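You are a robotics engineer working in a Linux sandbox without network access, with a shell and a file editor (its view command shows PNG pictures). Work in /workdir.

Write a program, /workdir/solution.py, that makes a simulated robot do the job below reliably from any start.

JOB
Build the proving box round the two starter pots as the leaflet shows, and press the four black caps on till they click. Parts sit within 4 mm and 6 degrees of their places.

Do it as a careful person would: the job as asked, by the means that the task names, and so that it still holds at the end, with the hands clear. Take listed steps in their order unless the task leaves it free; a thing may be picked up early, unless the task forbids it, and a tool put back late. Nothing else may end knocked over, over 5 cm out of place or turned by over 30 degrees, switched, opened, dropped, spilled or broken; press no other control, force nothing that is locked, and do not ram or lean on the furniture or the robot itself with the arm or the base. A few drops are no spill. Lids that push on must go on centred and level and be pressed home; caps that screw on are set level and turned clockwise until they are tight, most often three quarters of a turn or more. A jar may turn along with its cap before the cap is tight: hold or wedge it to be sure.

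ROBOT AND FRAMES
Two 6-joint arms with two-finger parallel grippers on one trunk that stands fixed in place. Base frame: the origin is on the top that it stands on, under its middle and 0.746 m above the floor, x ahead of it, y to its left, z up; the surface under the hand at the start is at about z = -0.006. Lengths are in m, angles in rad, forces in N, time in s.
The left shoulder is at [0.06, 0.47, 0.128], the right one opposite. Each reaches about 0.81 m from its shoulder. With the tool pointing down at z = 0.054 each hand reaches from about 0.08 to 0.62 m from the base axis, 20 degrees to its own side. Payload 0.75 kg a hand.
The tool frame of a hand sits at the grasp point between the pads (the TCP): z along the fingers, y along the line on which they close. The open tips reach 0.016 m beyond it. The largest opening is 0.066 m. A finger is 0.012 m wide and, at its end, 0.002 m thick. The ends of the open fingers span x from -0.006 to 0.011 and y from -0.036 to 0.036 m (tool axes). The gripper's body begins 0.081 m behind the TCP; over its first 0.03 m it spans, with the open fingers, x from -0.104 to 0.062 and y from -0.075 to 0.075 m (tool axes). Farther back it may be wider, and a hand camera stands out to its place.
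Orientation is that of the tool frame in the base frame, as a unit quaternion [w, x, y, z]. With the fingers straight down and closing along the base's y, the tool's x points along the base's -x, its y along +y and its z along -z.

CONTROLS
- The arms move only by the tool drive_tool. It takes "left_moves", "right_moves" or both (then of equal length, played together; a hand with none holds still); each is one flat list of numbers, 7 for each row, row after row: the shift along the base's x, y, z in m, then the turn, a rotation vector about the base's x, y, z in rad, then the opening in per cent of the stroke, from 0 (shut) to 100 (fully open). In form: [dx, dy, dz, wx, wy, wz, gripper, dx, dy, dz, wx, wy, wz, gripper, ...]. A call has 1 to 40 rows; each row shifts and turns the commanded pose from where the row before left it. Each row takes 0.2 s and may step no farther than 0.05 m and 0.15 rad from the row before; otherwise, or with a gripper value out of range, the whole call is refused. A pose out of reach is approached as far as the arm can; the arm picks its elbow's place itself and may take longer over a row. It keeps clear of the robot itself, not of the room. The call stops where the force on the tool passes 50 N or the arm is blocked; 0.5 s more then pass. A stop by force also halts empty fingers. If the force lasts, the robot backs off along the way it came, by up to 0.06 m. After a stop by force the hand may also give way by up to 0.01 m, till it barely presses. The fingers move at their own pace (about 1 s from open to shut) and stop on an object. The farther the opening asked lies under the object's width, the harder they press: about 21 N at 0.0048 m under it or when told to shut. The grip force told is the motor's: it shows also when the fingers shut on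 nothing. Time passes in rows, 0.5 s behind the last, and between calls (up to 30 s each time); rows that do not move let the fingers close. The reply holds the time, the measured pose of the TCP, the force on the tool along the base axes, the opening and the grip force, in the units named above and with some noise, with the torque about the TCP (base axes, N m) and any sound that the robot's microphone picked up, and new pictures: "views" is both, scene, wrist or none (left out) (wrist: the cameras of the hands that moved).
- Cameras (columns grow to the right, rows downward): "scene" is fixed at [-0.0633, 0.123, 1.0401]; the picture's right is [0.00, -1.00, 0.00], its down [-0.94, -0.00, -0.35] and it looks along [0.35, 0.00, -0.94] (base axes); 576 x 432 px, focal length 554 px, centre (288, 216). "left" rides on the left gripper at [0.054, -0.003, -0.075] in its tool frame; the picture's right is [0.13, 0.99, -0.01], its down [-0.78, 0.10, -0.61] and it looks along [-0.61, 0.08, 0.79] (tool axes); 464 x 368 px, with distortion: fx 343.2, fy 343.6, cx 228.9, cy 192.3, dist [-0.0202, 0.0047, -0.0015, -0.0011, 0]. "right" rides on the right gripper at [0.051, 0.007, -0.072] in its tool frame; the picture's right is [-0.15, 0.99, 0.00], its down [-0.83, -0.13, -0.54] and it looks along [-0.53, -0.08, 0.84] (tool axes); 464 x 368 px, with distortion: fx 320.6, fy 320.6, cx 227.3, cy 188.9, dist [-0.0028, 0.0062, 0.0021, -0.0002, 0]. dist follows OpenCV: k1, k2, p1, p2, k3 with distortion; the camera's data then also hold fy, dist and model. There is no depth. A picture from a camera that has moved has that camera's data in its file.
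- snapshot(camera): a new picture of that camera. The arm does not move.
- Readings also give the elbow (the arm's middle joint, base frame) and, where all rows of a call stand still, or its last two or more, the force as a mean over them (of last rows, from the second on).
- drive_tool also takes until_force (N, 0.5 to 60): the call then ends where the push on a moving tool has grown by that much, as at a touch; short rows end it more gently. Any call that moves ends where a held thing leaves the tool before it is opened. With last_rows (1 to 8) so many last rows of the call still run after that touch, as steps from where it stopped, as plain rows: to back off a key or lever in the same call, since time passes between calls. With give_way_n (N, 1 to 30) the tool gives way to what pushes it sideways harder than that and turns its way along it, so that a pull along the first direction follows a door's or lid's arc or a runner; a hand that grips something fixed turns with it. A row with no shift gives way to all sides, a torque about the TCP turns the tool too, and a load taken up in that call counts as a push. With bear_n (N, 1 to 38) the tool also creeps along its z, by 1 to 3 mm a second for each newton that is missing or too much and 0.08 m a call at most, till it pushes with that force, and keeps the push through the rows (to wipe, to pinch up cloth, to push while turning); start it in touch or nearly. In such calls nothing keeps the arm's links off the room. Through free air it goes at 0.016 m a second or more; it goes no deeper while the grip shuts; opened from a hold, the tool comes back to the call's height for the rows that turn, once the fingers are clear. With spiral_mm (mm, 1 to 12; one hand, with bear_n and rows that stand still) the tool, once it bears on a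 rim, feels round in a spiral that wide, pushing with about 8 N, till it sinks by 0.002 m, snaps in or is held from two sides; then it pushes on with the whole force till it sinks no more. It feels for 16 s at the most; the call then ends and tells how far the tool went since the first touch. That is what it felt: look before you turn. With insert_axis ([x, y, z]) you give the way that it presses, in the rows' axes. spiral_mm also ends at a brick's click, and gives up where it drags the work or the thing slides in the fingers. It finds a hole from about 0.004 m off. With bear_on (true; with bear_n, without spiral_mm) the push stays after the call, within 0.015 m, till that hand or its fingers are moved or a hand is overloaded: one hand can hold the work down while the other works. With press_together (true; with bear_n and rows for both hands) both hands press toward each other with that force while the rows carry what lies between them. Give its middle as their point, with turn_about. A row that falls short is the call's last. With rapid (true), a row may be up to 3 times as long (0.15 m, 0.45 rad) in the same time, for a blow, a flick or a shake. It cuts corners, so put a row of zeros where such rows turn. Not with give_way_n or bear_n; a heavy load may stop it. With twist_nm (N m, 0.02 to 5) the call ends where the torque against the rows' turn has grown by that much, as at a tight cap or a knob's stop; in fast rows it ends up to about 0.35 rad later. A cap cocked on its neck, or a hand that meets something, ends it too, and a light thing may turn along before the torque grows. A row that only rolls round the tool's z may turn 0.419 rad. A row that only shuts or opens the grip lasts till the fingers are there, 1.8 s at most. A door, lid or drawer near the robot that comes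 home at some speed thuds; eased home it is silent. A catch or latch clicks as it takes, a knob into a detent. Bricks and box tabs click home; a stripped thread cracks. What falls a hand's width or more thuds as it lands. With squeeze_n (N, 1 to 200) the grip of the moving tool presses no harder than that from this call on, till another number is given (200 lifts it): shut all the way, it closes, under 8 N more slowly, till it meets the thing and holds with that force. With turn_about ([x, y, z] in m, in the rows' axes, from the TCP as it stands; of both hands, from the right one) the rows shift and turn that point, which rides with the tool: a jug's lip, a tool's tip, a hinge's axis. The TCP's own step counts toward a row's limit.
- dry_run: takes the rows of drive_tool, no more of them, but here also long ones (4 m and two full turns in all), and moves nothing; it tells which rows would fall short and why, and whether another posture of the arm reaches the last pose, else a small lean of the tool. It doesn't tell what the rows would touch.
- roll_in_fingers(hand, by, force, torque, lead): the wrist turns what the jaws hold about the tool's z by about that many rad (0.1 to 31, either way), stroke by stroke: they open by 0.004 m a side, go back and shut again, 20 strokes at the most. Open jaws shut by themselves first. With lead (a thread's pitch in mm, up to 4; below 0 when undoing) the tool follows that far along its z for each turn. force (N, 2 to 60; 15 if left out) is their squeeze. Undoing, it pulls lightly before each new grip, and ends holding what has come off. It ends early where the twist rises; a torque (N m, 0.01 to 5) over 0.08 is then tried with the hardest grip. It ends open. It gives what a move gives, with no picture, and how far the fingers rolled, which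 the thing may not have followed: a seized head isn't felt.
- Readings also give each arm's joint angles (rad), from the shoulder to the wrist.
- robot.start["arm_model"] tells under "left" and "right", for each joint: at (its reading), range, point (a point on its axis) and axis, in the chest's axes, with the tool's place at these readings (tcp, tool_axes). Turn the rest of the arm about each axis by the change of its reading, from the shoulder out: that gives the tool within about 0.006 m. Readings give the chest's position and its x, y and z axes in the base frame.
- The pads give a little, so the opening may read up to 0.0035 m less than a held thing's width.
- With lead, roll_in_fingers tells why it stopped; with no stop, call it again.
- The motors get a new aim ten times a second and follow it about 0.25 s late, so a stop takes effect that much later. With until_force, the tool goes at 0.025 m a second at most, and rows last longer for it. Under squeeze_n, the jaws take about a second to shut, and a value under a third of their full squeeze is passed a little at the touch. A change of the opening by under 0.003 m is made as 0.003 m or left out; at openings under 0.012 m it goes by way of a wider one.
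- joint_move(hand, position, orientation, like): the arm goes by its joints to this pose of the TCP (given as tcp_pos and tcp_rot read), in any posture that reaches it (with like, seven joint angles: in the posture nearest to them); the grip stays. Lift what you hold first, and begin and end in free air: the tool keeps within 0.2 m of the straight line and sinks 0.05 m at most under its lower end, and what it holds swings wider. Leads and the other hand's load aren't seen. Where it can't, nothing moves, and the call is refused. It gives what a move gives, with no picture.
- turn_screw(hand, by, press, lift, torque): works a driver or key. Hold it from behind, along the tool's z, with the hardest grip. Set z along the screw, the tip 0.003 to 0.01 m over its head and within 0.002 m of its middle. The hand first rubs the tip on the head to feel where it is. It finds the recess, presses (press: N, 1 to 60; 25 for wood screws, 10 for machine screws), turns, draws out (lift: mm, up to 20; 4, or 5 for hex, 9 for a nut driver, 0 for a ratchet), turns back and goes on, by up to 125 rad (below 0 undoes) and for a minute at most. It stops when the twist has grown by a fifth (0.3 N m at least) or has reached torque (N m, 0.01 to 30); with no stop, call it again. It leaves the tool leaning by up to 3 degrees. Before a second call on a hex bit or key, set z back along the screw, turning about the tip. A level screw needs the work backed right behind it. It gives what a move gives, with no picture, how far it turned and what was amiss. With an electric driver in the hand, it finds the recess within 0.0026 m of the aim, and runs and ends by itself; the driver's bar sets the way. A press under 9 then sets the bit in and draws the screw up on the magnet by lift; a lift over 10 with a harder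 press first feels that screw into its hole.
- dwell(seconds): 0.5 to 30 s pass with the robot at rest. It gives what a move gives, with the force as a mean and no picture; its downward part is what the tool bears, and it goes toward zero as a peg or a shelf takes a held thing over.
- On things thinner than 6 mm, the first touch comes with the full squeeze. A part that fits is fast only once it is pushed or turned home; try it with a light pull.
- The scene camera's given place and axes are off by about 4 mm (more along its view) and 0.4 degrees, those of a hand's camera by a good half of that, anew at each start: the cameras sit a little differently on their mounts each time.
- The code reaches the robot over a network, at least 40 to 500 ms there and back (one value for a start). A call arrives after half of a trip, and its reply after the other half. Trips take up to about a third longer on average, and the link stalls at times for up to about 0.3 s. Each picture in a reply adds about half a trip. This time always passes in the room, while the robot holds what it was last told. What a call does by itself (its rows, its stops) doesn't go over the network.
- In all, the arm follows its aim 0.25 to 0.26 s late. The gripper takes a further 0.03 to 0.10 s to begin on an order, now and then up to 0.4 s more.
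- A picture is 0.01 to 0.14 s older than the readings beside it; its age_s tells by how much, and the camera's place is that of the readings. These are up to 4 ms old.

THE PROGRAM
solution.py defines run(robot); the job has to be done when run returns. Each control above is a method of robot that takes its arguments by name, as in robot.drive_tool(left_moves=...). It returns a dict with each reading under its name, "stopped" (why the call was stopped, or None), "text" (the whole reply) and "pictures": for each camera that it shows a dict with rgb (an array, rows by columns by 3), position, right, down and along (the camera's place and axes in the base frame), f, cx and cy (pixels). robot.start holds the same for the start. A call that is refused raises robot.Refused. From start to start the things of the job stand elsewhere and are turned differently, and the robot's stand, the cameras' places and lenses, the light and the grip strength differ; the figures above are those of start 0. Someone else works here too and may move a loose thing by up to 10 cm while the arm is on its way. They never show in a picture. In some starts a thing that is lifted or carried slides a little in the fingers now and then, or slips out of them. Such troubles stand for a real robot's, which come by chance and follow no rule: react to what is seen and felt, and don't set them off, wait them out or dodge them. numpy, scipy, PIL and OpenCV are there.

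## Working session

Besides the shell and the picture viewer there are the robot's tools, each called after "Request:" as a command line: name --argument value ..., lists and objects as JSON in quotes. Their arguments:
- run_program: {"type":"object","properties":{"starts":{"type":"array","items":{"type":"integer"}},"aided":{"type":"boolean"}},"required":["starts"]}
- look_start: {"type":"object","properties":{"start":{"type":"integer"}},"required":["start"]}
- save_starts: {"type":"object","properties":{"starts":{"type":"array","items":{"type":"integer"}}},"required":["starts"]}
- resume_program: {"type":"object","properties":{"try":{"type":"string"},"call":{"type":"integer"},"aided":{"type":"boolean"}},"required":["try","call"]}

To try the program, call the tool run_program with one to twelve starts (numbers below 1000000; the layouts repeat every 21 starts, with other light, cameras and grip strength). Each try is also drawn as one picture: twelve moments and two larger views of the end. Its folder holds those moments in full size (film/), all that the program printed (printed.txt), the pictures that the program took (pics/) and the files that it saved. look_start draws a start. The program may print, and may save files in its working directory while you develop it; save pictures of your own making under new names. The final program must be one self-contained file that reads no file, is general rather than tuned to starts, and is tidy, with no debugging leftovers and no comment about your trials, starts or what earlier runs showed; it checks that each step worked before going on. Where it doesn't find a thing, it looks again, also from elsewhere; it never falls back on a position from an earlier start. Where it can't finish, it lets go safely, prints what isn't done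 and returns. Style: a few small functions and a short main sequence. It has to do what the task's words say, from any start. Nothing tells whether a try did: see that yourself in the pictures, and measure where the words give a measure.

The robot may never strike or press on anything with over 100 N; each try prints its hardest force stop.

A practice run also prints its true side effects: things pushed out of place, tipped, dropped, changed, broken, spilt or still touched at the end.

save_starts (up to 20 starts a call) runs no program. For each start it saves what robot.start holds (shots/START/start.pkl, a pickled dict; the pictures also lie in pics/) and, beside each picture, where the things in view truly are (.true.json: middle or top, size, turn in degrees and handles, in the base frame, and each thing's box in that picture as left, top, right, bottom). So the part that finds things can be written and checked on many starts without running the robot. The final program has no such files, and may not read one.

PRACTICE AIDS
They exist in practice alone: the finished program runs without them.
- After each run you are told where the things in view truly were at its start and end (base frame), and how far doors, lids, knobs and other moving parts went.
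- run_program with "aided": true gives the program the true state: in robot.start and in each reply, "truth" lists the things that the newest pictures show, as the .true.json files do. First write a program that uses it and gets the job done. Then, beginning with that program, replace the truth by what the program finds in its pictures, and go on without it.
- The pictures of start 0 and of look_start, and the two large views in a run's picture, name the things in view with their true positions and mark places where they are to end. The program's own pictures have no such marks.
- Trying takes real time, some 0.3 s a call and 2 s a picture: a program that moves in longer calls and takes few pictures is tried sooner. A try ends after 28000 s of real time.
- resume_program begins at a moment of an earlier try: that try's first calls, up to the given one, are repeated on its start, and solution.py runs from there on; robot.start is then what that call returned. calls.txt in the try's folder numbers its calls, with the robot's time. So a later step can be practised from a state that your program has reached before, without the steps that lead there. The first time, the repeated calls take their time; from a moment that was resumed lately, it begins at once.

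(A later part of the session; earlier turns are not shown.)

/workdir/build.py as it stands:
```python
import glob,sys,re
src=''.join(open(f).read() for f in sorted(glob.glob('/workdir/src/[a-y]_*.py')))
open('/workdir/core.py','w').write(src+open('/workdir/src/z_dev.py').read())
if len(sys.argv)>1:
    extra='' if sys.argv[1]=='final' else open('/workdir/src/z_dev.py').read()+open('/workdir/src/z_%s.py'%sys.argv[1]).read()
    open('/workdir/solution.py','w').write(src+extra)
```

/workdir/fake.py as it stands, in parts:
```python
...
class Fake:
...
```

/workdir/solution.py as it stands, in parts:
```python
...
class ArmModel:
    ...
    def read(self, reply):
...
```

Request:
run_program --starts '[0,5,6,7,9,10,12,13,15,16,18,19]' --aided true

```text
start 0: the program crashed; ended at 0 s after 0 calls; force stops 0; side effects: none; picture: runs/012_start0/film.png
truly, at the start (base frame, m): proving box base middle [0.35, 0.163, 0.012], turned -100.0 degrees; water dish middle [0.289, 0.513, 0.013], turned -146.0 degrees; pot shelf middle [0.397, 0.497, 0.03], turned -100.0 degrees; rye starter pot middle [0.279, 0.368, 0.036], turned -100.0 degrees; wheat starter pot middle [0.371, 0.351, 0.036], turned -100.0 degrees; corner post middle [0.273, -0.006, 0.073], turned -100.0 degrees; corner post middle [0.261, -0.075, 0.073], turned -10.0 degrees; corner post middle [0.249, -0.144, 0.073], turned -100.0 degrees; corner post middle [0.243, -0.188, 0.073], turned 171.0 degrees; window pane middle [0.394, -0.083, 0.054], turned -100.0 degrees; end panel middle [0.334, -0.036, 0.054], turned -100.0 degrees; window pane middle [0.455, -0.094, 0.054], turned -100.0 degrees; end panel middle [0.312, -0.163, 0.054], turned -100.0 degrees; proving box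 lid middle [0.498, 0.416, 0.022], turned 80.0 degrees; dial thermometer middle [0.367, -0.253, 0.021], turned -144.0 degrees; post cap middle [0.205, 0.006, 0.013], turned -100.0 degrees
truly, at the end (base frame, m): proving box base middle [0.35, 0.163, 0.012], turned -100.0 degrees; water dish middle [0.289, 0.513, 0.013], turned -146.0 degrees; pot shelf middle [0.397, 0.497, 0.03], turned -100.0 degrees; rye starter pot middle [0.279, 0.368, 0.036], turned -100.0 degrees; wheat starter pot middle [0.371, 0.351, 0.036], turned -100.0 degrees; corner post middle [0.273, -0.006, 0.073], turned -100.0 degrees; corner post middle [0.261, -0.075, 0.073], turned -10.0 degrees; corner post middle [0.249, -0.144, 0.073], turned -100.0 degrees; corner post middle [0.243, -0.188, 0.073], turned 171.0 degrees; window pane middle [0.394, -0.083, 0.054], turned -100.0 degrees; end panel middle [0.334, -0.036, 0.054], turned -100.0 degrees; window pane middle [0.455, -0.094, 0.054], turned -100.0 degrees; end panel middle [0.312, -0.163, 0.054], turned -100.0 degrees; proving box lid middle [0.498, 0.416, 0.022], turned 80.0 degrees; dial thermometer middle [0.367, -0.253, 0.021], turned -144.0 degrees; post cap middle [0.205, 0.006, 0.013], turned -100.0 degrees
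Traceback (most recent call last):
KeyError: 'run'

start 5: the program crashed; ended at 0 s after 0 calls; force stops 0; side effects: none; picture: runs/012_start5/film.png
truly, at the start (base frame, m): proving box base middle [0.349, 0.179, 0.01], turned -92.0 degrees; water dish middle [0.252, 0.551, 0.011], turned 90.0 degrees; pot shelf middle [0.351, 0.524, 0.028], turned -92.0 degrees; rye starter pot middle [0.253, 0.383, 0.034], turned -92.0 degrees; wheat starter pot middle [0.346, 0.38, 0.034], turned -92.0 degrees; corner post middle [0.298, -0.003, 0.069], turned -92.0 degrees; corner post middle [0.295, -0.071, 0.069], turned -2.0 degrees; corner post middle [0.293, -0.138, 0.069], turned -92.0 degrees; corner post middle [0.313, -0.188, 0.069], turned -172.0 degrees; window pane middle [0.423, -0.061, 0.051], turned -92.0 degrees; end panel middle [0.36, -0.024, 0.051], turned -92.0 degrees; window pane middle [0.483, -0.063, 0.051], turned -92.0 degrees; end panel middle [0.356, -0.148, 0.051], turned -92.0 degrees; proving box lid middle [0.462, 0.46, 0.02], turned -97.0 degrees; dial thermometer middle [0.411, -0.223, 0.019], turned 167.0 degrees; post cap middle [0.231, -0.001, 0.011], turned -92.0 degrees
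truly, at the end (base frame, m): proving box base middle [0.349, 0.179, 0.01], turned -92.0 degrees; water dish middle [0.252, 0.551, 0.011], turned 90.0 degrees; pot shelf middle [0.351, 0.524, 0.028], turned -92.0 degrees; rye starter pot middle [0.253, 0.383, 0.034], turned -92.0 degrees; wheat starter pot middle [0.346, 0.38, 0.034], turned -92.0 degrees; corner post middle [0.298, -0.003, 0.069], turned -92.0 degrees; corner post middle [0.295, -0.071, 0.069], turned -2.0 degrees; corner post middle [0.293, -0.138, 0.069], turned -92.0 degrees; corner post middle [0.313, -0.188, 0.069], turned -172.0 degrees; window pane middle [0.423, -0.061, 0.051], turned -92.0 degrees; end panel middle [0.36, -0.024, 0.051], turned -92.0 degrees; window pane middle [0.483, -0.063, 0.051], turned -92.0 degrees; end panel middle [0.356, -0.148, 0.051], turned -92.0 degrees; proving box lid middle [0.462, 0.46, 0.02], turned -97.0 degrees; dial thermometer middle [0.411, -0.223, 0.019], turned 167.0 degrees; post cap middle [0.231, -0.001, 0.011], turned -92.0 degrees
Traceback (most recent call last):
KeyError: 'run'

start 6: the program crashed; ended at 0 s after 0 calls; force stops 0; side effects: none; picture: runs/012_start6/film.png
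truly, at the start (base frame, m): proving box base middle [0.349, -0.02, 0.015], turned -85.0 degrees; water dish middle [0.192, 0.332, 0.017], turned -178.0 degrees; pot shelf middle [0.31, 0.326, 0.033], turned -85.0 degrees; rye starter pot middle [0.231, 0.166, 0.039], turned -85.0 degrees; wheat starter pot middle [0.323, 0.174, 0.039], turned -85.0 degrees; corner post middle [0.323, -0.211, 0.071], turned -85.0 degrees; corner post middle [0.328, -0.276, 0.071], turned 5.0 degrees; corner post middle [0.333, -0.34, 0.071], turned -85.0 degrees; corner post middle [0.328, -0.425, 0.071], turned -2.0 degrees; window pane middle [0.449, -0.252, 0.054], turned -85.0 degrees; end panel middle [0.384, -0.224, 0.054], turned -85.0 degrees; window pane middle [0.506, -0.247, 0.054], turned -85.0 degrees; end panel middle [0.394, -0.343, 0.054], turned -85.0 degrees; proving box lid middle [0.427, 0.272, 0.025], turned -87.0 degrees; dial thermometer middle [0.443, -0.401, 0.024], turned 13.0 degrees; post cap middle [0.259, -0.216, 0.016], turned -85.0 degrees
truly, at the end (base frame, m): proving box base middle [0.349, -0.02, 0.015], turned -85.0 degrees; water dish middle [0.192, 0.332, 0.017], turned -178.0 degrees; pot shelf middle [0.31, 0.326, 0.033], turned -85.0 degrees; rye starter pot middle [0.231, 0.166, 0.039], turned -85.0 degrees; wheat starter pot middle [0.323, 0.174, 0.039], turned -85.0 degrees; corner post middle [0.323, -0.211, 0.071], turned -85.0 degrees; corner post middle [0.328, -0.276, 0.071], turned 5.0 degrees; corner post middle [0.333, -0.34, 0.071], turned -85.0 degrees; corner post middle [0.328, -0.425, 0.071], turned -2.0 degrees; window pane middle [0.449, -0.252, 0.054], turned -85.0 degrees; end panel middle [0.384, -0.224, 0.054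], turned -85.0 degrees; window pane middle [0.506, -0.247, 0.054], turned -85.0 degrees; end panel middle [0.394, -0.343, 0.054], turned -85.0 degrees; proving box lid middle [0.427, 0.272, 0.025], turned -87.0 degrees; dial thermometer middle [0.443, -0.401, 0.024], turned 13.0 degrees; post cap middle [0.259, -0.216, 0.016], turned -85.0 degrees
Traceback (most recent call last):
KeyError: 'run'

start 7: the program crashed; ended at 0 s after 0 calls; force stops 0; side effects: none; picture: runs/012_start7/film.png
truly, at the start (base frame, m): proving box base middle [0.338, -0.129, 0.013], turned -79.0 degrees; water dish middle [0.105, 0.209, 0.012], turned -123.0 degrees; pot shelf middle [0.263, 0.203, 0.03], turned -79.0 degrees; rye starter pot middle [0.193, 0.053, 0.036], turned -79.0 degrees; wheat starter pot middle [0.288, 0.071, 0.036], turned -79.0 degrees; corner post middle [0.329, -0.319, 0.071], turned -79.0 degrees; corner post middle [0.342, -0.385, 0.071], turned 11.0 degrees; corner post middle [0.354, -0.45, 0.071], turned -79.0 degrees; corner post middle [0.367, -0.516, 0.071], turned -86.0 degrees; window pane middle [0.463, -0.347, 0.053], turned -79.0 degrees; end panel middle [0.394, -0.325, 0.053], turned -79.0 degrees; window pane middle [0.521, -0.336, 0.053], turned -79.0 degrees; end panel middle [0.417, -0.446, 0.053], turned -79.0 degrees; proving box lid middle [0.388, 0.171, 0.022], turned 101.0 degrees; dial thermometer middle [0.422, -0.537, 0.022], turned -134.0 degrees; post cap middle [0.264, -0.331, 0.014], turned -79.0 degrees
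truly, at the end (base frame, m): proving box base middle [0.338, -0.129, 0.013], turned -79.0 degrees; water dish middle [0.105, 0.209, 0.012], turned -123.0 degrees; pot shelf middle [0.263, 0.203, 0.03], turned -79.0 degrees; rye starter pot middle [0.193, 0.053, 0.036], turned -79.0 degrees; wheat starter pot middle [0.288, 0.071, 0.036], turned -79.0 degrees; corner post middle [0.329, -0.319, 0.071], turned -79.0 degrees; corner post middle [0.342, -0.385, 0.071], turned 11.0 degrees; corner post middle [0.354, -0.45, 0.071], turned -79.0 degrees; corner post middle [0.367, -0.516, 0.071], turned -86.0 degrees; window pane middle [0.463, -0.347, 0.053], turned -79.0 degrees; end panel middle [0.394, -0.325, 0.053], turned -79.0 degrees; window pane middle [0.521, -0.336, 0.053], turned -79.0 degrees; end panel middle [0.417, -0.446, 0.053], turned -79.0 degrees; proving box lid middle [0.388, 0.171, 0.022], turned 101.0 degrees; dial thermometer middle [0.422, -0.537, 0.022], turned -134.0 degrees; post cap middle [0.264, -0.331, 0.014], turned -79.0 degrees
Traceback (most recent call last):
KeyError: 'run'

start 9: the program crashed; ended at 0 s after 0 calls; force stops 0; side effects: none; picture: runs/012_start9/film.png
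truly, at the start (base frame, m): proving box base middle [0.338, 0.2, 0.012], turned -89.0 degrees; water dish middle [0.197, 0.55, 0.013], turned 125.0 degrees; pot shelf middle [0.321, 0.545, 0.03], turned -89.0 degrees; rye starter pot middle [0.23, 0.397, 0.036], turned -89.0 degrees; wheat starter pot middle [0.324, 0.399, 0.036], turned -89.0 degrees; corner post middle [0.296, 0.018, 0.072], turned -89.0 degrees; corner post middle [0.298, -0.051, 0.072], turned 1.0 degrees; corner post middle [0.299, -0.121, 0.072], turned -89.0 degrees; corner post middle [0.301, -0.19, 0.072], turned -80.0 degrees; window pane middle [0.428, -0.034, 0.054], turned -89.0 degrees; end panel middle [0.361, 0.0, 0.054], turned -89.0 degrees; window pane middle [0.489, -0.033, 0.054], turned -89.0 degrees; end panel middle [0.364, -0.127, 0.054], turned -89.0 degrees; proving box lid middle [0.435, 0.487, 0.022], turned 91.0 degrees; dial thermometer middle [0.443, -0.16, 0.021], turned -163.0 degrees; post cap middle [0.228, 0.016, 0.013], turned -89.0 degrees
truly, at the end (base frame, m): proving box base middle [0.338, 0.2, 0.012], turned -89.0 degrees; water dish middle [0.197, 0.55, 0.013], turned 125.0 degrees; pot shelf middle [0.321, 0.545, 0.03], turned -89.0 degrees; rye starter pot middle [0.23, 0.397, 0.036], turned -89.0 degrees; wheat starter pot middle [0.324, 0.399, 0.036], turned -89.0 degrees; corner post middle [0.296, 0.018, 0.072], turned -89.0 degrees; corner post middle [0.298, -0.051, 0.072], turned 1.0 degrees; corner post middle [0.299, -0.121, 0.072], turned -89.0 degrees; corner post middle [0.301, -0.19, 0.072], turned -80.0 degrees; window pane middle [0.428, -0.034, 0.054], turned -89.0 degrees; end panel middle [0.361, 0.0, 0.054], turned -89.0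 degrees; window pane middle [0.489, -0.033, 0.054], turned -89.0 degrees; end panel middle [0.364, -0.127, 0.054], turned -89.0 degrees; proving box lid middle [0.435, 0.487, 0.022], turned 91.0 degrees; dial thermometer middle [0.443, -0.16, 0.021], turned -163.0 degrees; post cap middle [0.228, 0.016, 0.013], turned -89.0 degrees
Traceback (most recent call last):
KeyError: 'run'

start 10: the program crashed; ended at 0 s after 0 calls; force stops 0; side effects: none; picture: runs/012_start10/film.png
truly, at the start (base frame, m): proving box base middle [0.338, 0.07, 0.013], turned -103.0 degrees; water dish middle [0.317, 0.458, 0.013], turned 73.0 degrees; pot shelf middle [0.405, 0.412, 0.031], turned -103.0 degrees; wheat starter pot middle [0.371, 0.264, 0.037], turned -103.0 degrees; corner post middle [0.251, -0.091, 0.075], turned -103.0 degrees; corner post middle [0.235, -0.161, 0.075], turned -13.0 degrees; corner post middle [0.219, -0.232, 0.075], turned -103.0 degrees; corner post middle [0.203, -0.303, 0.075], turned 167.0 degrees; window pane middle [0.372, -0.177, 0.056], turned -103.0 degrees; end panel middle [0.313, -0.126, 0.056], turned -103.0 degrees; window pane middle [0.434, -0.191, 0.056], turned -103.0 degrees; end panel middle [0.283, -0.255, 0.056], turned -103.0 degrees; proving box lid middle [0.511, 0.338, 0.022], turned 76.0 degrees; dial thermometer middle [0.431, -0.33, 0.022], turned -43.0 degrees; post cap middle [0.182, -0.075, 0.014], turned -103.0 degrees; post cap middle [0.127, -0.269, 0.014], turned 3.0 degrees
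truly, at the end (base frame, m): proving box base middle [0.338, 0.07, 0.013], turned -103.0 degrees; water dish middle [0.317, 0.458, 0.013], turned 73.0 degrees; pot shelf middle [0.405, 0.412, 0.031], turned -103.0 degrees; wheat starter pot middle [0.371, 0.264, 0.037], turned -103.0 degrees; corner post middle [0.251, -0.091, 0.075], turned -103.0 degrees; corner post middle [0.235, -0.161, 0.075], turned -13.0 degrees; corner post middle [0.219, -0.232, 0.075], turned -103.0 degrees; corner post middle [0.203, -0.303, 0.075], turned 167.0 degrees; window pane middle [0.372, -0.177, 0.056], turned -103.0 degrees; end panel middle [0.313, -0.126, 0.056], turned -103.0 degrees; window pane middle [0.434, -0.191, 0.056], turned -103.0 degrees; end panel middle [0.283, -0.255, 0.056], turned -103.0 degrees; proving box lid middle [0.511, 0.338, 0.022], turned 76.0 degrees; dial thermometer middle [0.431, -0.33, 0.022], turned -43.0 degrees; post cap middle [0.182, -0.075, 0.014], turned -103.0 degrees; post cap middle [0.127, -0.269, 0.014], turned 3.0 degrees
Traceback (most recent call last):
KeyError: 'run'

start 12: the program crashed; ended at 0 s after 0 calls; force stops 0; side effects: none; picture: runs/012_start12/film.png
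truly, at the start (base frame, m): proving box base middle [0.304, -0.087, 0.01], turned -76.0 degrees; water dish middle [0.098, 0.235, 0.01], turned 62.0 degrees; pot shelf middle [0.208, 0.247, 0.027], turned -76.0 degrees; rye starter pot middle [0.151, 0.077, 0.032], turned -76.0 degrees; wheat starter pot middle [0.245, 0.101, 0.032], turned -76.0 degrees; corner post middle [0.307, -0.278, 0.068], turned -76.0 degrees; corner post middle [0.324, -0.342, 0.068], turned 14.0 degrees; corner post middle [0.34, -0.406, 0.068], turned -76.0 degrees; corner post middle [0.357, -0.471, 0.068], turned -166.0 degrees; window pane middle [0.442, -0.298, 0.05], turned -76.0 degrees; end panel middle [0.372, -0.28, 0.05], turned -76.0 degrees; window pane middle [0.499, -0.283, 0.05], turned -76.0 degrees; end panel middle [0.402, -0.399, 0.05], turned -76.0 degrees; proving box lid middle [0.348, 0.205, 0.019], turned 103.0 degrees; dial thermometer middle [0.536, -0.468, 0.019], turned -126.0 degrees; post cap middle [0.244, -0.294, 0.011], turned -76.0 degrees
truly, at the end (base frame, m): proving box base middle [0.304, -0.087, 0.01], turned -76.0 degrees; water dish middle [0.098, 0.235, 0.01], turned 62.0 degrees; pot shelf middle [0.208, 0.247, 0.027], turned -76.0 degrees; rye starter pot middle [0.151, 0.077, 0.032], turned -76.0 degrees; wheat starter pot middle [0.245, 0.101, 0.032], turned -76.0 degrees; corner post middle [0.307, -0.278, 0.068], turned -76.0 degrees; corner post middle [0.324, -0.342, 0.068], turned 14.0 degrees; corner post middle [0.34, -0.406, 0.068], turned -76.0 degrees; corner post middle [0.357, -0.471, 0.068], turned -166.0 degrees; window pane middle [0.442, -0.298, 0.05], turned -76.0 degrees; end panel middle [0.372, -0.28, 0.05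], turned -76.0 degrees; window pane middle [0.499, -0.283, 0.05], turned -76.0 degrees; end panel middle [0.402, -0.399, 0.05], turned -76.0 degrees; proving box lid middle [0.348, 0.205, 0.019], turned 103.0 degrees; dial thermometer middle [0.536, -0.468, 0.019], turned -126.0 degrees; post cap middle [0.244, -0.294, 0.011], turned -76.0 degrees
Traceback (most recent call last):
KeyError: 'run'

start 13: the program crashed; ended at 0 s after 0 calls; force stops 0; side effects: none; picture: runs/012_start13/film.png
truly, at the start (base frame, m): proving box base middle [0.348, -0.126, 0.011], turned -78.0 degrees; water dish middle [0.132, 0.179, 0.013], turned -43.0 degrees; pot shelf middle [0.265, 0.214, 0.03], turned -78.0 degrees; rye starter pot middle [0.205, 0.042, 0.035], turned -78.0 degrees; wheat starter pot middle [0.297, 0.061, 0.035], turned -78.0 degrees; corner post middle [0.342, -0.315, 0.07], turned -78.0 degrees; corner post middle [0.356, -0.381, 0.07], turned 12.0 degrees; corner post middle [0.37, -0.447, 0.07], turned -78.0 degrees; corner post middle [0.384, -0.513, 0.07], turned -168.0 degrees; window pane middle [0.478, -0.341, 0.052], turned -78.0 degrees; end panel middle [0.408, -0.32, 0.052], turned -78.0 degrees; window pane middle [0.537, -0.328, 0.052], turned -78.0 degrees; end panel middle [0.433, -0.442, 0.052], turned -78.0 degrees; proving box lid middle [0.401, 0.168, 0.022], turned 102.0 degrees; dial thermometer middle [0.573, -0.505, 0.01], turned 25.0 degrees; post cap middle [0.305, -0.461, 0.012], turned -78.0 degrees
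truly, at the end (base frame, m): proving box base middle [0.348, -0.126, 0.011], turned -78.0 degrees; water dish middle [0.132, 0.179, 0.013], turned -43.0 degrees; pot shelf middle [0.265, 0.214, 0.03], turned -78.0 degrees; rye starter pot middle [0.205, 0.042, 0.035], turned -78.0 degrees; wheat starter pot middle [0.297, 0.061, 0.035], turned -78.0 degrees; corner post middle [0.342, -0.315, 0.07], turned -78.0 degrees; corner post middle [0.356, -0.381, 0.07], turned 12.0 degrees; corner post middle [0.37, -0.447, 0.07], turned -78.0 degrees; corner post middle [0.384, -0.513, 0.07], turned -168.0 degrees; window pane middle [0.478, -0.341, 0.052], turned -78.0 degrees; end panel middle [0.408, -0.32, 0.052], turned -78.0 degrees; window pane middle [0.537, -0.328, 0.052], turned -78.0 degrees; end panel middle [0.433, -0.442, 0.052], turned -78.0 degrees; proving box lid middle [0.401, 0.168, 0.022], turned 102.0 degrees; dial thermometer middle [0.573, -0.505, 0.01], turned 25.0 degrees; post cap middle [0.305, -0.461, 0.012], turned -78.0 degrees
Traceback (most recent call last):
KeyError: 'run'

start 15: the program crashed; ended at 0 s after 0 calls; force stops 0; side effects: none; picture: runs/012_start15/film.png
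truly, at the start (base frame, m): proving box base middle [0.343, 0.122, 0.014], turned -103.0 degrees; water dish middle [0.293, 0.527, 0.015], turned -90.0 degrees; pot shelf middle [0.414, 0.463, 0.031], turned -103.0 degrees; rye starter pot middle [0.293, 0.335, 0.037], turned -103.0 degrees; wheat starter pot middle [0.379, 0.315, 0.037], turned -103.0 degrees; corner post middle [0.258, -0.05, 0.071], turned -103.0 degrees; corner post middle [0.243, -0.114, 0.071], turned -13.0 degrees; corner post middle [0.228, -0.177, 0.071], turned -103.0 degrees; corner post middle [0.213, -0.241, 0.071], turned -12.0 degrees; window pane middle [0.366, -0.129, 0.053], turned -103.0 degrees; end panel middle [0.313, -0.082, 0.053], turned -103.0 degrees; window pane middle [0.422, -0.142, 0.053], turned -103.0 degrees; end panel middle [0.286, -0.199, 0.053], turned -103.0 degrees; proving box lid middle [0.505, 0.377, 0.024], turned 77.0 degrees; dial thermometer middle [0.418, -0.28, 0.023], turned -72.0 degrees; post cap middle [0.196, -0.035, 0.015], turned -103.0 degrees
truly, at the end (base frame, m): proving box base middle [0.343, 0.122, 0.014], turned -103.0 degrees; water dish middle [0.293, 0.527, 0.015], turned -90.0 degrees; pot shelf middle [0.414, 0.463, 0.031], turned -103.0 degrees; rye starter pot middle [0.293, 0.335, 0.037], turned -103.0 degrees; wheat starter pot middle [0.379, 0.315, 0.037], turned -103.0 degrees; corner post middle [0.258, -0.05, 0.071], turned -103.0 degrees; corner post middle [0.243, -0.114, 0.071], turned -13.0 degrees; corner post middle [0.228, -0.177, 0.071], turned -103.0 degrees; corner post middle [0.213, -0.241, 0.071], turned -12.0 degrees; window pane middle [0.366, -0.129, 0.053], turned -103.0 degrees; end panel middle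 [0.313, -0.082, 0.053], turned -103.0 degrees; window pane middle [0.422, -0.142, 0.053], turned -103.0 degrees; end panel middle [0.286, -0.199, 0.053], turned -103.0 degrees; proving box lid middle [0.505, 0.377, 0.024], turned 77.0 degrees; dial thermometer middle [0.418, -0.28, 0.023], turned -72.0 degrees; post cap middle [0.196, -0.035, 0.015], turned -103.0 degrees
Traceback (most recent call last):
KeyError: 'run'

start 16: the program crashed; ended at 0 s after 0 calls; force stops 0; side effects: none; picture: runs/012_start16/film.png
truly, at the start (base frame, m): proving box base middle [0.304, 0.109, 0.007], turned -104.0 degrees; water dish middle [0.197, 0.492, -0.002], turned 89.0 degrees; pot shelf middle [0.377, 0.442, 0.024], turned -104.0 degrees; rye starter pot middle [0.255, 0.333, 0.03], turned -104.0 degrees; wheat starter pot middle [0.344, 0.311, 0.03], turned -104.0 degrees; corner post middle [0.218, -0.063, 0.063], turned -104.0 degrees; corner post middle [0.203, -0.126, 0.063], turned -14.0 degrees; corner post middle [0.187, -0.189, 0.063], turned -104.0 degrees; corner post middle [0.171, -0.252, 0.063], turned 166.0 degrees; window pane middle [0.325, -0.142, 0.046], turned -104.0 degrees; end panel middle [0.273, -0.095, 0.046], turned -104.0 degrees; window pane middle [0.381, -0.156, 0.046], turned -104.0 degrees; end panel middle [0.244, -0.211, 0.046], turned -104.0 degrees; proving box lid middle [0.479, 0.367, 0.017], turned 77.0 degrees; dial thermometer middle [0.255, -0.301, 0.015], turned 112.0 degrees; post cap middle [0.156, -0.047, 0.008], turned -104.0 degrees
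truly, at the end (base frame, m): proving box base middle [0.304, 0.109, 0.007], turned -104.0 degrees; water dish middle [0.197, 0.492, -0.002], turned 89.0 degrees; pot shelf middle [0.377, 0.442, 0.024], turned -104.0 degrees; rye starter pot middle [0.255, 0.333, 0.03], turned -104.0 degrees; wheat starter pot middle [0.344, 0.311, 0.03], turned -104.0 degrees; corner post middle [0.218, -0.063, 0.063], turned -104.0 degrees; corner post middle [0.203, -0.126, 0.063], turned -14.0 degrees; corner post middle [0.187, -0.189, 0.063], turned -104.0 degrees; corner post middle [0.171, -0.252, 0.063], turned 166.0 degrees; window pane middle [0.325, -0.142, 0.046], turned -104.0 degrees; end panel middle [0.273, -0.095, 0.046], turned -104.0 degrees; window pane middle [0.381, -0.156, 0.046], turned -104.0 degrees; end panel middle [0.244, -0.211, 0.046], turned -104.0 degrees; proving box lid middle [0.479, 0.367, 0.017], turned 77.0 degrees; dial thermometer middle [0.255, -0.301, 0.015], turned 112.0 degrees; post cap middle [0.156, -0.047, 0.008], turned -104.0 degrees
Traceback (most recent call last):
KeyError: 'run'

start 18: the program crashed; ended at 0 s after 0 calls; force stops 0; side effects: none; picture: runs/012_start18/film.png
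truly, at the start (base frame, m): proving box base middle [0.343, -0.005, 0.008], turned -84.0 degrees; water dish middle [0.15, 0.317, 0.006], turned -148.0 degrees; pot shelf middle [0.301, 0.34, 0.025], turned -84.0 degrees; rye starter pot middle [0.229, 0.18, 0.031], turned -84.0 degrees; wheat starter pot middle [0.316, 0.188, 0.031], turned -84.0 degrees; corner post middle [0.32, -0.196, 0.065], turned -84.0 degrees; corner post middle [0.326, -0.261, 0.065], turned 6.0 degrees; corner post middle [0.333, -0.326, 0.065], turned -84.0 degrees; corner post middle [0.339, -0.391, 0.065], turned -174.0 degrees; window pane middle [0.447, -0.235, 0.048], turned -84.0 degrees; end panel middle [0.382, -0.208, 0.048], turned -84.0 degrees; window pane middle [0.505, -0.229, 0.048], turned -84.0 degrees; end panel middle [0.394, -0.327, 0.048], turned -84.0 degrees; proving box lid middle [0.412, 0.288, 0.017], turned 96.0 degrees; dial thermometer middle [0.492, -0.474, 0.018], turned 125.0 degrees; post cap middle [0.256, -0.202, 0.009], turned -84.0 degrees
truly, at the end (base frame, m): proving box base middle [0.343, -0.005, 0.008], turned -84.0 degrees; water dish middle [0.15, 0.317, 0.006], turned -148.0 degrees; pot shelf middle [0.301, 0.34, 0.025], turned -84.0 degrees; rye starter pot middle [0.229, 0.18, 0.031], turned -84.0 degrees; wheat starter pot middle [0.316, 0.188, 0.031], turned -84.0 degrees; corner post middle [0.32, -0.196, 0.065], turned -84.0 degrees; corner post middle [0.326, -0.261, 0.065], turned 6.0 degrees; corner post middle [0.333, -0.326, 0.065], turned -84.0 degrees; corner post middle [0.339, -0.391, 0.065], turned -174.0 degrees; window pane middle [0.447, -0.235, 0.048], turned -84.0 degrees; end panel middle [0.382, -0.208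, 0.048], turned -84.0 degrees; window pane middle [0.505, -0.229, 0.048], turned -84.0 degrees; end panel middle [0.394, -0.327, 0.048], turned -84.0 degrees; proving box lid middle [0.412, 0.288, 0.017], turned 96.0 degrees; dial thermometer middle [0.492, -0.474, 0.018], turned 125.0 degrees; post cap middle [0.256, -0.202, 0.009], turned -84.0 degrees
Traceback (most recent call last):
KeyError: 'run'

start 19: the program crashed; ended at 0 s after 0 calls; force stops 0; side effects: none; picture: runs/012_start19/film.png
truly, at the start (base frame, m): proving box base middle [0.341, 0.024, 0.013], turned -98.0 degrees; water dish middle [0.279, 0.394, 0.015], turned 90.0 degrees; pot shelf middle [0.379, 0.368, 0.031], turned -98.0 degrees; rye starter pot middle [0.264, 0.236, 0.036], turned -98.0 degrees; wheat starter pot middle [0.358, 0.222, 0.036], turned -98.0 degrees; corner post middle [0.272, -0.156, 0.069], turned -98.0 degrees; corner post middle [0.263, -0.22, 0.069], turned -8.0 degrees; corner post middle [0.254, -0.284, 0.069], turned -98.0 degrees; corner post middle [0.266, -0.341, 0.069], turned 180.0 degrees; window pane middle [0.386, -0.224, 0.052], turned -98.0 degrees; end panel middle [0.329, -0.183, 0.052], turned -98.0 degrees; window pane middle [0.442, -0.233, 0.052], turned -98.0 degrees; end panel middle [0.312, -0.3, 0.052], turned -98.0 degrees; proving box lid middle [0.481, 0.288, 0.023], turned -97.0 degrees; dial thermometer middle [0.432, -0.357, 0.022], turned -123.0 degrees; post cap middle [0.209, -0.147, 0.014], turned -98.0 degrees
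truly, at the end (base frame, m): proving box base middle [0.341, 0.024, 0.013], turned -98.0 degrees; water dish middle [0.279, 0.394, 0.015], turned 90.0 degrees; pot shelf middle [0.379, 0.368, 0.031], turned -98.0 degrees; rye starter pot middle [0.264, 0.236, 0.036], turned -98.0 degrees; wheat starter pot middle [0.358, 0.222, 0.036], turned -98.0 degrees; corner post middle [0.272, -0.156, 0.069], turned -98.0 degrees; corner post middle [0.263, -0.22, 0.069], turned -8.0 degrees; corner post middle [0.254, -0.284, 0.069], turned -98.0 degrees; corner post middle [0.266, -0.341, 0.069], turned 180.0 degrees; window pane middle [0.386, -0.224, 0.052], turned -98.0 degrees; end panel middle [0.329, -0.183, 0.052], turned -98.0 degrees; window pane middle [0.442, -0.233, 0.052], turned -98.0 degrees; end panel middle [0.312, -0.3, 0.052], turned -98.0 degrees; proving box lid middle [0.481, 0.288, 0.023], turned -97.0 degrees; dial thermometer middle [0.432, -0.357, 0.022], turned -123.0 degrees; post cap middle [0.209, -0.147, 0.014], turned -98.0 degrees
Traceback (most recent call last):
KeyError: 'run'
```

```bash
cd /workdir && head -4 src/z_run1.py > /tmp/h && cat /tmp/h src/z_run2.py > /tmp/h2 && cp /tmp/h2 src/z_run2.py && cat >> build.py <<'E'
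    import runpy; assert 'run' in runpy.run_path('/workdir/solution.py'); print('built', sys.argv[1])
E
python3 build.py run2 && tail -8 solution.py && cd /tmp/f && PYTHONPATH=/workdir python3 - <<'E'
import os,runpy
os.chdir('/workdir'); import fake; F=fake.Fake(0); os.chdir('/tmp/f')
runpy.run_path('/workdir/solution.py')['run'](F); print(open('dev.txt').read()[-500:])
import resource; print(resource.getrusage(0).ru_maxrss/1e3)
E
```

```text
built run2
    return '%.2f %s %s' % (1 - d.min(), who, (apply(inverse(T), p[i]) / MM).round().astype(int).tolist())
def run(robot):
    robot = Spy(robot)
    try: run1(robot)
    except Exception: log(traceback.format_exc()); print(traceback.format_exc()[-600:])
def run1(robot):
    w = World(); arms = [Arm(robot, w, n) for n in ('left', 'right')]; DEV.dump = False
    base, V = calibrate(w); log('BASE', base.pose[:3, 3] / MM, heading(base.pose) / DEG, w.scale, len(V))Traceback (most recent call last):
  File "<stdin>", line 2, in <module>
  File "/workdir/fake.py", line 1, in <module>
    from dbg import *
  File "/workdir/dbg.py", line 2, in <module>
    from core import *
  File "/workdir/core.py", line 17, in <module>
    import cv2
ModuleNotFoundError: No module named 'cv2'
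```

Request:
run_program --starts '[0,5,7,10,12,13,16,18]' --aided true

```text
start 0: the program ran to its end; ended at 178 s after 48 calls; force stops 0; side effects: none; picture: runs/013_start0/film.png
truly, at the start (base frame, m): proving box base middle [0.35, 0.163, 0.012], turned -100.0 degrees; water dish middle [0.289, 0.513, 0.013], turned -146.0 degrees; pot shelf middle [0.397, 0.497, 0.03], turned -100.0 degrees; rye starter pot middle [0.279, 0.368, 0.036], turned -100.0 degrees; wheat starter pot middle [0.371, 0.351, 0.036], turned -100.0 degrees; corner post middle [0.273, -0.006, 0.073], turned -100.0 degrees; corner post middle [0.261, -0.075, 0.073], turned -10.0 degrees; corner post middle [0.249, -0.144, 0.073], turned -100.0 degrees; corner post middle [0.243, -0.188, 0.073], turned 171.0 degrees; window pane middle [0.394, -0.083, 0.054], turned -100.0 degrees; end panel middle [0.334, -0.036, 0.054], turned -100.0 degrees; window pane middle [0.455, -0.094, 0.054], turned -100.0 degrees; end panel middle [0.312, -0.163, 0.054], turned -100.0 degrees; proving box lid middle [0.498, 0.416, 0.022], turned 80.0 degrees; dial thermometer middle [0.367, -0.253, 0.021], turned -144.0 degrees; post cap middle [0.205, 0.006, 0.013], turned -100.0 degrees
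truly, at the end (base frame, m): proving box base middle [0.35, 0.163, 0.012], turned -100.0 degrees; water dish middle [0.289, 0.513, 0.013], turned -146.0 degrees; pot shelf middle [0.397, 0.497, 0.03], turned -100.0 degrees; rye starter pot middle [0.279, 0.368, 0.036], turned -100.0 degrees; wheat starter pot middle [0.371, 0.351, 0.036], turned -100.0 degrees; corner post middle [0.273, -0.006, 0.073], turned -100.0 degrees; corner post middle [0.261, -0.075, 0.073], turned -10.0 degrees; corner post middle [0.249, -0.144, 0.073], turned -100.0 degrees; corner post middle [0.243, -0.188, 0.073], turned 171.0 degrees; window pane middle [0.394, -0.083, 0.054], turned -100.0 degrees; end panel middle [0.334, -0.036, 0.054], turned -100.0 degrees; window pane middle [0.455, -0.094, 0.054], turned -100.0 degrees; end panel middle [0.312, -0.163, 0.054], turned -100.0 degrees; proving box lid middle [0.498, 0.416, 0.022], turned 80.0 degrees; dial thermometer middle [0.367, -0.253, 0.021], turned -144.0 degrees; post cap middle [0.205, 0.006, 0.013], turned -100.0 degrees
                                       ~~~~^^^^^
  File "solution.py", line 1663, in tour
    arm.follow(joint_path(arm, [arm.posture.angles, goal]))
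    ~~~~~~~~~~^^^^^^^^^^^^^^^^^^^^^^^^^^^^^^^^^^^^^^^^^^^^^
  File "solution.py", line 915, in follow
    self.send(aims)
    ~~~~~~~~~^^^^^^
  File "solution.py", line 905, in send
    raise Trouble(f"the {self.name} arm was stopped: {reply['stopped'] or 'out of reach'}")
<run_path>.Trouble: the right arm was stopped: stopped in row 17 (right hand): the arm was blocked (upper arm on something outside); the commanded pose is now the measured one

start 5: the program ran to its end; ended at 236 s after 66 calls; force stops 0; side effects: none; picture: runs/013_start5/film.png
truly, at the start (base frame, m): proving box base middle [0.349, 0.179, 0.01], turned -92.0 degrees; water dish middle [0.252, 0.551, 0.011], turned 90.0 degrees; pot shelf middle [0.351, 0.524, 0.028], turned -92.0 degrees; rye starter pot middle [0.253, 0.383, 0.034], turned -92.0 degrees; wheat starter pot middle [0.346, 0.38, 0.034], turned -92.0 degrees; corner post middle [0.298, -0.003, 0.069], turned -92.0 degrees; corner post middle [0.295, -0.071, 0.069], turned -2.0 degrees; corner post middle [0.293, -0.138, 0.069], turned -92.0 degrees; corner post middle [0.313, -0.188, 0.069], turned -172.0 degrees; window pane middle [0.423, -0.061, 0.051], turned -92.0 degrees; end panel middle [0.36, -0.024, 0.051], turned -92.0 degrees; window pane middle [0.483, -0.063, 0.051], turned -92.0 degrees; end panel middle [0.356, -0.148, 0.051], turned -92.0 degrees; proving box lid middle [0.462, 0.46, 0.02], turned -97.0 degrees; dial thermometer middle [0.411, -0.223, 0.019], turned 167.0 degrees; post cap middle [0.231, -0.001, 0.011], turned -92.0 degrees
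truly, at the end (base frame, m): proving box base middle [0.349, 0.179, 0.01], turned -92.0 degrees; water dish middle [0.252, 0.551, 0.011], turned 90.0 degrees; pot shelf middle [0.351, 0.524, 0.028], turned -92.0 degrees; rye starter pot middle [0.253, 0.383, 0.034], turned -92.0 degrees; wheat starter pot middle [0.346, 0.38, 0.034], turned -92.0 degrees; corner post middle [0.298, -0.003, 0.069], turned -92.0 degrees; corner post middle [0.295, -0.071, 0.069], turned -2.0 degrees; corner post middle [0.293, -0.138, 0.069], turned -92.0 degrees; corner post middle [0.313, -0.188, 0.069], turned -172.0 degrees; window pane middle [0.423, -0.061, 0.051], turned -92.0 degrees; end panel middle [0.36, -0.024, 0.051], turned -92.0 degrees; window pane middle [0.483, -0.063, 0.051], turned -92.0 degrees; end panel middle [0.356, -0.148, 0.051], turned -92.0 degrees; proving box lid middle [0.462, 0.46, 0.02], turned -97.0 degrees; dial thermometer middle [0.411, -0.223, 0.019], turned 167.0 degrees; post cap middle [0.231, -0.001, 0.011], turned -92.0 degrees

start 7: the program ran to its end; ended at 219 s after 67 calls; force stops 0; side effects: none; picture: runs/013_start7/film.png
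truly, at the start (base frame, m): proving box base middle [0.338, -0.129, 0.013], turned -79.0 degrees; water dish middle [0.105, 0.209, 0.012], turned -123.0 degrees; pot shelf middle [0.263, 0.203, 0.03], turned -79.0 degrees; rye starter pot middle [0.193, 0.053, 0.036], turned -79.0 degrees; wheat starter pot middle [0.288, 0.071, 0.036], turned -79.0 degrees; corner post middle [0.329, -0.319, 0.071], turned -79.0 degrees; corner post middle [0.342, -0.385, 0.071], turned 11.0 degrees; corner post middle [0.354, -0.45, 0.071], turned -79.0 degrees; corner post middle [0.367, -0.516, 0.071], turned -86.0 degrees; window pane middle [0.463, -0.347, 0.053], turned -79.0 degrees; end panel middle [0.394, -0.325, 0.053], turned -79.0 degrees; window pane middle [0.521, -0.336, 0.053], turned -79.0 degrees; end panel middle [0.417, -0.446, 0.053], turned -79.0 degrees; proving box lid middle [0.388, 0.171, 0.022], turned 101.0 degrees; dial thermometer middle [0.422, -0.537, 0.022], turned -134.0 degrees; post cap middle [0.264, -0.331, 0.014], turned -79.0 degrees
truly, at the end (base frame, m): proving box base middle [0.338, -0.129, 0.013], turned -79.0 degrees; water dish middle [0.105, 0.209, 0.012], turned -123.0 degrees; pot shelf middle [0.263, 0.203, 0.03], turned -79.0 degrees; rye starter pot middle [0.193, 0.053, 0.036], turned -79.0 degrees; wheat starter pot middle [0.288, 0.071, 0.036], turned -79.0 degrees; corner post middle [0.329, -0.319, 0.071], turned -79.0 degrees; corner post middle [0.342, -0.385, 0.071], turned 11.0 degrees; corner post middle [0.354, -0.45, 0.071], turned -79.0 degrees; corner post middle [0.367, -0.516, 0.071], turned -86.0 degrees; window pane middle [0.463, -0.347, 0.053], turned -79.0 degrees; end panel middle [0.394, -0.325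, 0.053], turned -79.0 degrees; window pane middle [0.521, -0.336, 0.053], turned -79.0 degrees; end panel middle [0.417, -0.446, 0.053], turned -79.0 degrees; proving box lid middle [0.388, 0.171, 0.022], turned 101.0 degrees; dial thermometer middle [0.422, -0.537, 0.022], turned -134.0 degrees; post cap middle [0.264, -0.331, 0.014], turned -79.0 degrees

start 10: the program ran to its end; ended at 240 s after 67 calls; force stops 0; side effects: none; picture: runs/013_start10/film.png
truly, at the start (base frame, m): proving box base middle [0.338, 0.07, 0.013], turned -103.0 degrees; water dish middle [0.317, 0.458, 0.013], turned 73.0 degrees; pot shelf middle [0.405, 0.412, 0.031], turned -103.0 degrees; wheat starter pot middle [0.371, 0.264, 0.037], turned -103.0 degrees; corner post middle [0.251, -0.091, 0.075], turned -103.0 degrees; corner post middle [0.235, -0.161, 0.075], turned -13.0 degrees; corner post middle [0.219, -0.232, 0.075], turned -103.0 degrees; corner post middle [0.203, -0.303, 0.075], turned 167.0 degrees; window pane middle [0.372, -0.177, 0.056], turned -103.0 degrees; end panel middle [0.313, -0.126, 0.056], turned -103.0 degrees; window pane middle [0.434, -0.191, 0.056], turned -103.0 degrees; end panel middle [0.283, -0.255, 0.056], turned -103.0 degrees; proving box lid middle [0.511, 0.338, 0.022], turned 76.0 degrees; dial thermometer middle [0.431, -0.33, 0.022], turned -43.0 degrees; post cap middle [0.182, -0.075, 0.014], turned -103.0 degrees; post cap middle [0.127, -0.269, 0.014], turned 3.0 degrees
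truly, at the end (base frame, m): proving box base middle [0.338, 0.07, 0.013], turned -103.0 degrees; water dish middle [0.317, 0.458, 0.013], turned 73.0 degrees; pot shelf middle [0.405, 0.412, 0.031], turned -103.0 degrees; rye starter pot middle [0.279, 0.285, 0.037], turned -103.0 degrees; wheat starter pot middle [0.371, 0.264, 0.037], turned -103.0 degrees; corner post middle [0.251, -0.091, 0.075], turned -103.0 degrees; corner post middle [0.235, -0.161, 0.075], turned -13.0 degrees; corner post middle [0.219, -0.232, 0.075], turned -103.0 degrees; corner post middle [0.203, -0.303, 0.075], turned 167.0 degrees; window pane middle [0.372, -0.177, 0.056], turned -103.0 degrees; end panel middle [0.313, -0.126, 0.056], turned -103.0 degrees; window pane middle [0.434, -0.191, 0.056], turned -103.0 degrees; end panel middle [0.283, -0.255, 0.056], turned -103.0 degrees; proving box lid middle [0.511, 0.338, 0.022], turned 76.0 degrees; dial thermometer middle [0.431, -0.33, 0.022], turned -43.0 degrees; post cap middle [0.182, -0.075, 0.014], turned -103.0 degrees

start 12: the program ran to its end; ended at 228 s after 67 calls; force stops 0; side effects: none; picture: runs/013_start12/film.png
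truly, at the start (base frame, m): proving box base middle [0.304, -0.087, 0.01], turned -76.0 degrees; water dish middle [0.098, 0.235, 0.01], turned 62.0 degrees; pot shelf middle [0.208, 0.247, 0.027], turned -76.0 degrees; rye starter pot middle [0.151, 0.077, 0.032], turned -76.0 degrees; wheat starter pot middle [0.245, 0.101, 0.032], turned -76.0 degrees; corner post middle [0.307, -0.278, 0.068], turned -76.0 degrees; corner post middle [0.324, -0.342, 0.068], turned 14.0 degrees; corner post middle [0.34, -0.406, 0.068], turned -76.0 degrees; corner post middle [0.357, -0.471, 0.068], turned -166.0 degrees; window pane middle [0.442, -0.298, 0.05], turned -76.0 degrees; end panel middle [0.372, -0.28, 0.05], turned -76.0 degrees; window pane middle [0.499, -0.283, 0.05], turned -76.0 degrees; end panel middle [0.402, -0.399, 0.05], turned -76.0 degrees; proving box lid middle [0.348, 0.205, 0.019], turned 103.0 degrees; dial thermometer middle [0.536, -0.468, 0.019], turned -126.0 degrees; post cap middle [0.244, -0.294, 0.011], turned -76.0 degrees
truly, at the end (base frame, m): proving box base middle [0.304, -0.087, 0.01], turned -76.0 degrees; water dish middle [0.098, 0.235, 0.01], turned 62.0 degrees; pot shelf middle [0.208, 0.247, 0.027], turned -76.0 degrees; rye starter pot middle [0.151, 0.077, 0.032], turned -76.0 degrees; wheat starter pot middle [0.245, 0.101, 0.032], turned -76.0 degrees; corner post middle [0.307, -0.278, 0.068], turned -76.0 degrees; corner post middle [0.324, -0.342, 0.068], turned 14.0 degrees; corner post middle [0.34, -0.406, 0.068], turned -76.0 degrees; corner post middle [0.357, -0.471, 0.068], turned -166.0 degrees; window pane middle [0.442, -0.298, 0.05], turned -76.0 degrees; end panel middle [0.372, -0.28, 0.05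], turned -76.0 degrees; window pane middle [0.499, -0.283, 0.05], turned -76.0 degrees; end panel middle [0.402, -0.399, 0.05], turned -76.0 degrees; proving box lid middle [0.348, 0.205, 0.019], turned 103.0 degrees; dial thermometer middle [0.536, -0.468, 0.019], turned -126.0 degrees; post cap middle [0.244, -0.294, 0.011], turned -76.0 degrees

start 13: the program ran to its end; ended at 236 s after 68 calls; force stops 0; side effects: none; picture: runs/013_start13/film.png
truly, at the start (base frame, m): proving box base middle [0.348, -0.126, 0.011], turned -78.0 degrees; water dish middle [0.132, 0.179, 0.013], turned -43.0 degrees; pot shelf middle [0.265, 0.214, 0.03], turned -78.0 degrees; rye starter pot middle [0.205, 0.042, 0.035], turned -78.0 degrees; wheat starter pot middle [0.297, 0.061, 0.035], turned -78.0 degrees; corner post middle [0.342, -0.315, 0.07], turned -78.0 degrees; corner post middle [0.356, -0.381, 0.07], turned 12.0 degrees; corner post middle [0.37, -0.447, 0.07], turned -78.0 degrees; corner post middle [0.384, -0.513, 0.07], turned -168.0 degrees; window pane middle [0.478, -0.341, 0.052], turned -78.0 degrees; end panel middle [0.408, -0.32, 0.052], turned -78.0 degrees; window pane middle [0.537, -0.328, 0.052], turned -78.0 degrees; end panel middle [0.433, -0.442, 0.052], turned -78.0 degrees; proving box lid middle [0.401, 0.168, 0.022], turned 102.0 degrees; dial thermometer middle [0.573, -0.505, 0.01], turned 25.0 degrees; post cap middle [0.305, -0.461, 0.012], turned -78.0 degrees
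truly, at the end (base frame, m): proving box base middle [0.348, -0.126, 0.011], turned -78.0 degrees; water dish middle [0.132, 0.179, 0.013], turned -43.0 degrees; pot shelf middle [0.265, 0.214, 0.03], turned -78.0 degrees; rye starter pot middle [0.205, 0.042, 0.035], turned -78.0 degrees; wheat starter pot middle [0.297, 0.061, 0.035], turned -78.0 degrees; corner post middle [0.342, -0.315, 0.07], turned -78.0 degrees; corner post middle [0.356, -0.381, 0.07], turned 12.0 degrees; corner post middle [0.37, -0.447, 0.07], turned -78.0 degrees; corner post middle [0.384, -0.513, 0.07], turned -168.0 degrees; window pane middle [0.478, -0.341, 0.052], turned -78.0 degrees; end panel middle [0.408, -0.32, 0.052], turned -78.0 degrees; window pane middle [0.537, -0.328, 0.052], turned -78.0 degrees; end panel middle [0.433, -0.442, 0.052], turned -78.0 degrees; proving box lid middle [0.401, 0.168, 0.022], turned 102.0 degrees; dial thermometer middle [0.573, -0.505, 0.01], turned 25.0 degrees; post cap middle [0.277, -0.329, 0.012], turned -78.0 degrees

start 16: the program ran to its end; ended at 246 s after 68 calls; force stops 0; side effects: none; picture: runs/013_start16/film.png
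truly, at the start (base frame, m): proving box base middle [0.304, 0.109, 0.007], turned -104.0 degrees; water dish middle [0.197, 0.492, -0.002], turned 89.0 degrees; pot shelf middle [0.377, 0.442, 0.024], turned -104.0 degrees; rye starter pot middle [0.255, 0.333, 0.03], turned -104.0 degrees; wheat starter pot middle [0.344, 0.311, 0.03], turned -104.0 degrees; corner post middle [0.218, -0.063, 0.063], turned -104.0 degrees; corner post middle [0.203, -0.126, 0.063], turned -14.0 degrees; corner post middle [0.187, -0.189, 0.063], turned -104.0 degrees; corner post middle [0.171, -0.252, 0.063], turned 166.0 degrees; window pane middle [0.325, -0.142, 0.046], turned -104.0 degrees; end panel middle [0.273, -0.095, 0.046], turned -104.0 degrees; window pane middle [0.381, -0.156, 0.046], turned -104.0 degrees; end panel middle [0.244, -0.211, 0.046], turned -104.0 degrees; proving box lid middle [0.479, 0.367, 0.017], turned 77.0 degrees; dial thermometer middle [0.255, -0.301, 0.015], turned 112.0 degrees; post cap middle [0.156, -0.047, 0.008], turned -104.0 degrees
truly, at the end (base frame, m): proving box base middle [0.304, 0.109, 0.007], turned -104.0 degrees; water dish middle [0.197, 0.492, -0.002], turned 89.0 degrees; pot shelf middle [0.377, 0.442, 0.024], turned -104.0 degrees; rye starter pot middle [0.255, 0.333, 0.03], turned -104.0 degrees; wheat starter pot middle [0.344, 0.311, 0.03], turned -104.0 degrees; corner post middle [0.218, -0.063, 0.063], turned -104.0 degrees; corner post middle [0.203, -0.126, 0.063], turned -14.0 degrees; corner post middle [0.187, -0.189, 0.063], turned -104.0 degrees; corner post middle [0.171, -0.252, 0.063], turned 166.0 degrees; window pane middle [0.325, -0.142, 0.046], turned -104.0 degrees; end panel middle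 [0.273, -0.095, 0.046], turned -104.0 degrees; window pane middle [0.381, -0.156, 0.046], turned -104.0 degrees; end panel middle [0.244, -0.211, 0.046], turned -104.0 degrees; proving box lid middle [0.479, 0.367, 0.017], turned 77.0 degrees; dial thermometer middle [0.255, -0.301, 0.015], turned 112.0 degrees; post cap middle [0.156, -0.047, 0.008], turned -104.0 degrees

start 18: the program ran to its end; ended at 225 s after 66 calls; force stops 0; side effects: none; picture: runs/013_start18/film.png
truly, at the start (base frame, m): proving box base middle [0.343, -0.005, 0.008], turned -84.0 degrees; water dish middle [0.15, 0.317, 0.006], turned -148.0 degrees; pot shelf middle [0.301, 0.34, 0.025], turned -84.0 degrees; rye starter pot middle [0.229, 0.18, 0.031], turned -84.0 degrees; wheat starter pot middle [0.316, 0.188, 0.031], turned -84.0 degrees; corner post middle [0.32, -0.196, 0.065], turned -84.0 degrees; corner post middle [0.326, -0.261, 0.065], turned 6.0 degrees; corner post middle [0.333, -0.326, 0.065], turned -84.0 degrees; corner post middle [0.339, -0.391, 0.065], turned -174.0 degrees; window pane middle [0.447, -0.235, 0.048], turned -84.0 degrees; end panel middle [0.382, -0.208, 0.048], turned -84.0 degrees; window pane middle [0.505, -0.229, 0.048], turned -84.0 degrees; end panel middle [0.394, -0.327, 0.048], turned -84.0 degrees; proving box lid middle [0.412, 0.288, 0.017], turned 96.0 degrees; dial thermometer middle [0.492, -0.474, 0.018], turned 125.0 degrees; post cap middle [0.256, -0.202, 0.009], turned -84.0 degrees
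truly, at the end (base frame, m): proving box base middle [0.343, -0.005, 0.008], turned -84.0 degrees; water dish middle [0.15, 0.317, 0.006], turned -148.0 degrees; pot shelf middle [0.301, 0.34, 0.025], turned -84.0 degrees; rye starter pot middle [0.229, 0.18, 0.031], turned -84.0 degrees; wheat starter pot middle [0.316, 0.188, 0.031], turned -84.0 degrees; corner post middle [0.32, -0.196, 0.065], turned -84.0 degrees; corner post middle [0.326, -0.261, 0.065], turned 6.0 degrees; corner post middle [0.333, -0.326, 0.065], turned -84.0 degrees; corner post middle [0.339, -0.391, 0.065], turned -174.0 degrees; window pane middle [0.447, -0.235, 0.048], turned -84.0 degrees; end panel middle [0.382, -0.208, 0.048], turned -84.0 degrees; window pane middle [0.505, -0.229, 0.048], turned -84.0 degrees; end panel middle [0.394, -0.327, 0.048], turned -84.0 degrees; proving box lid middle [0.412, 0.288, 0.017], turned 96.0 degrees; dial thermometer middle [0.492, -0.474, 0.018], turned 125.0 degrees; post cap middle [0.256, -0.202, 0.009], turned -84.0 degrees
```

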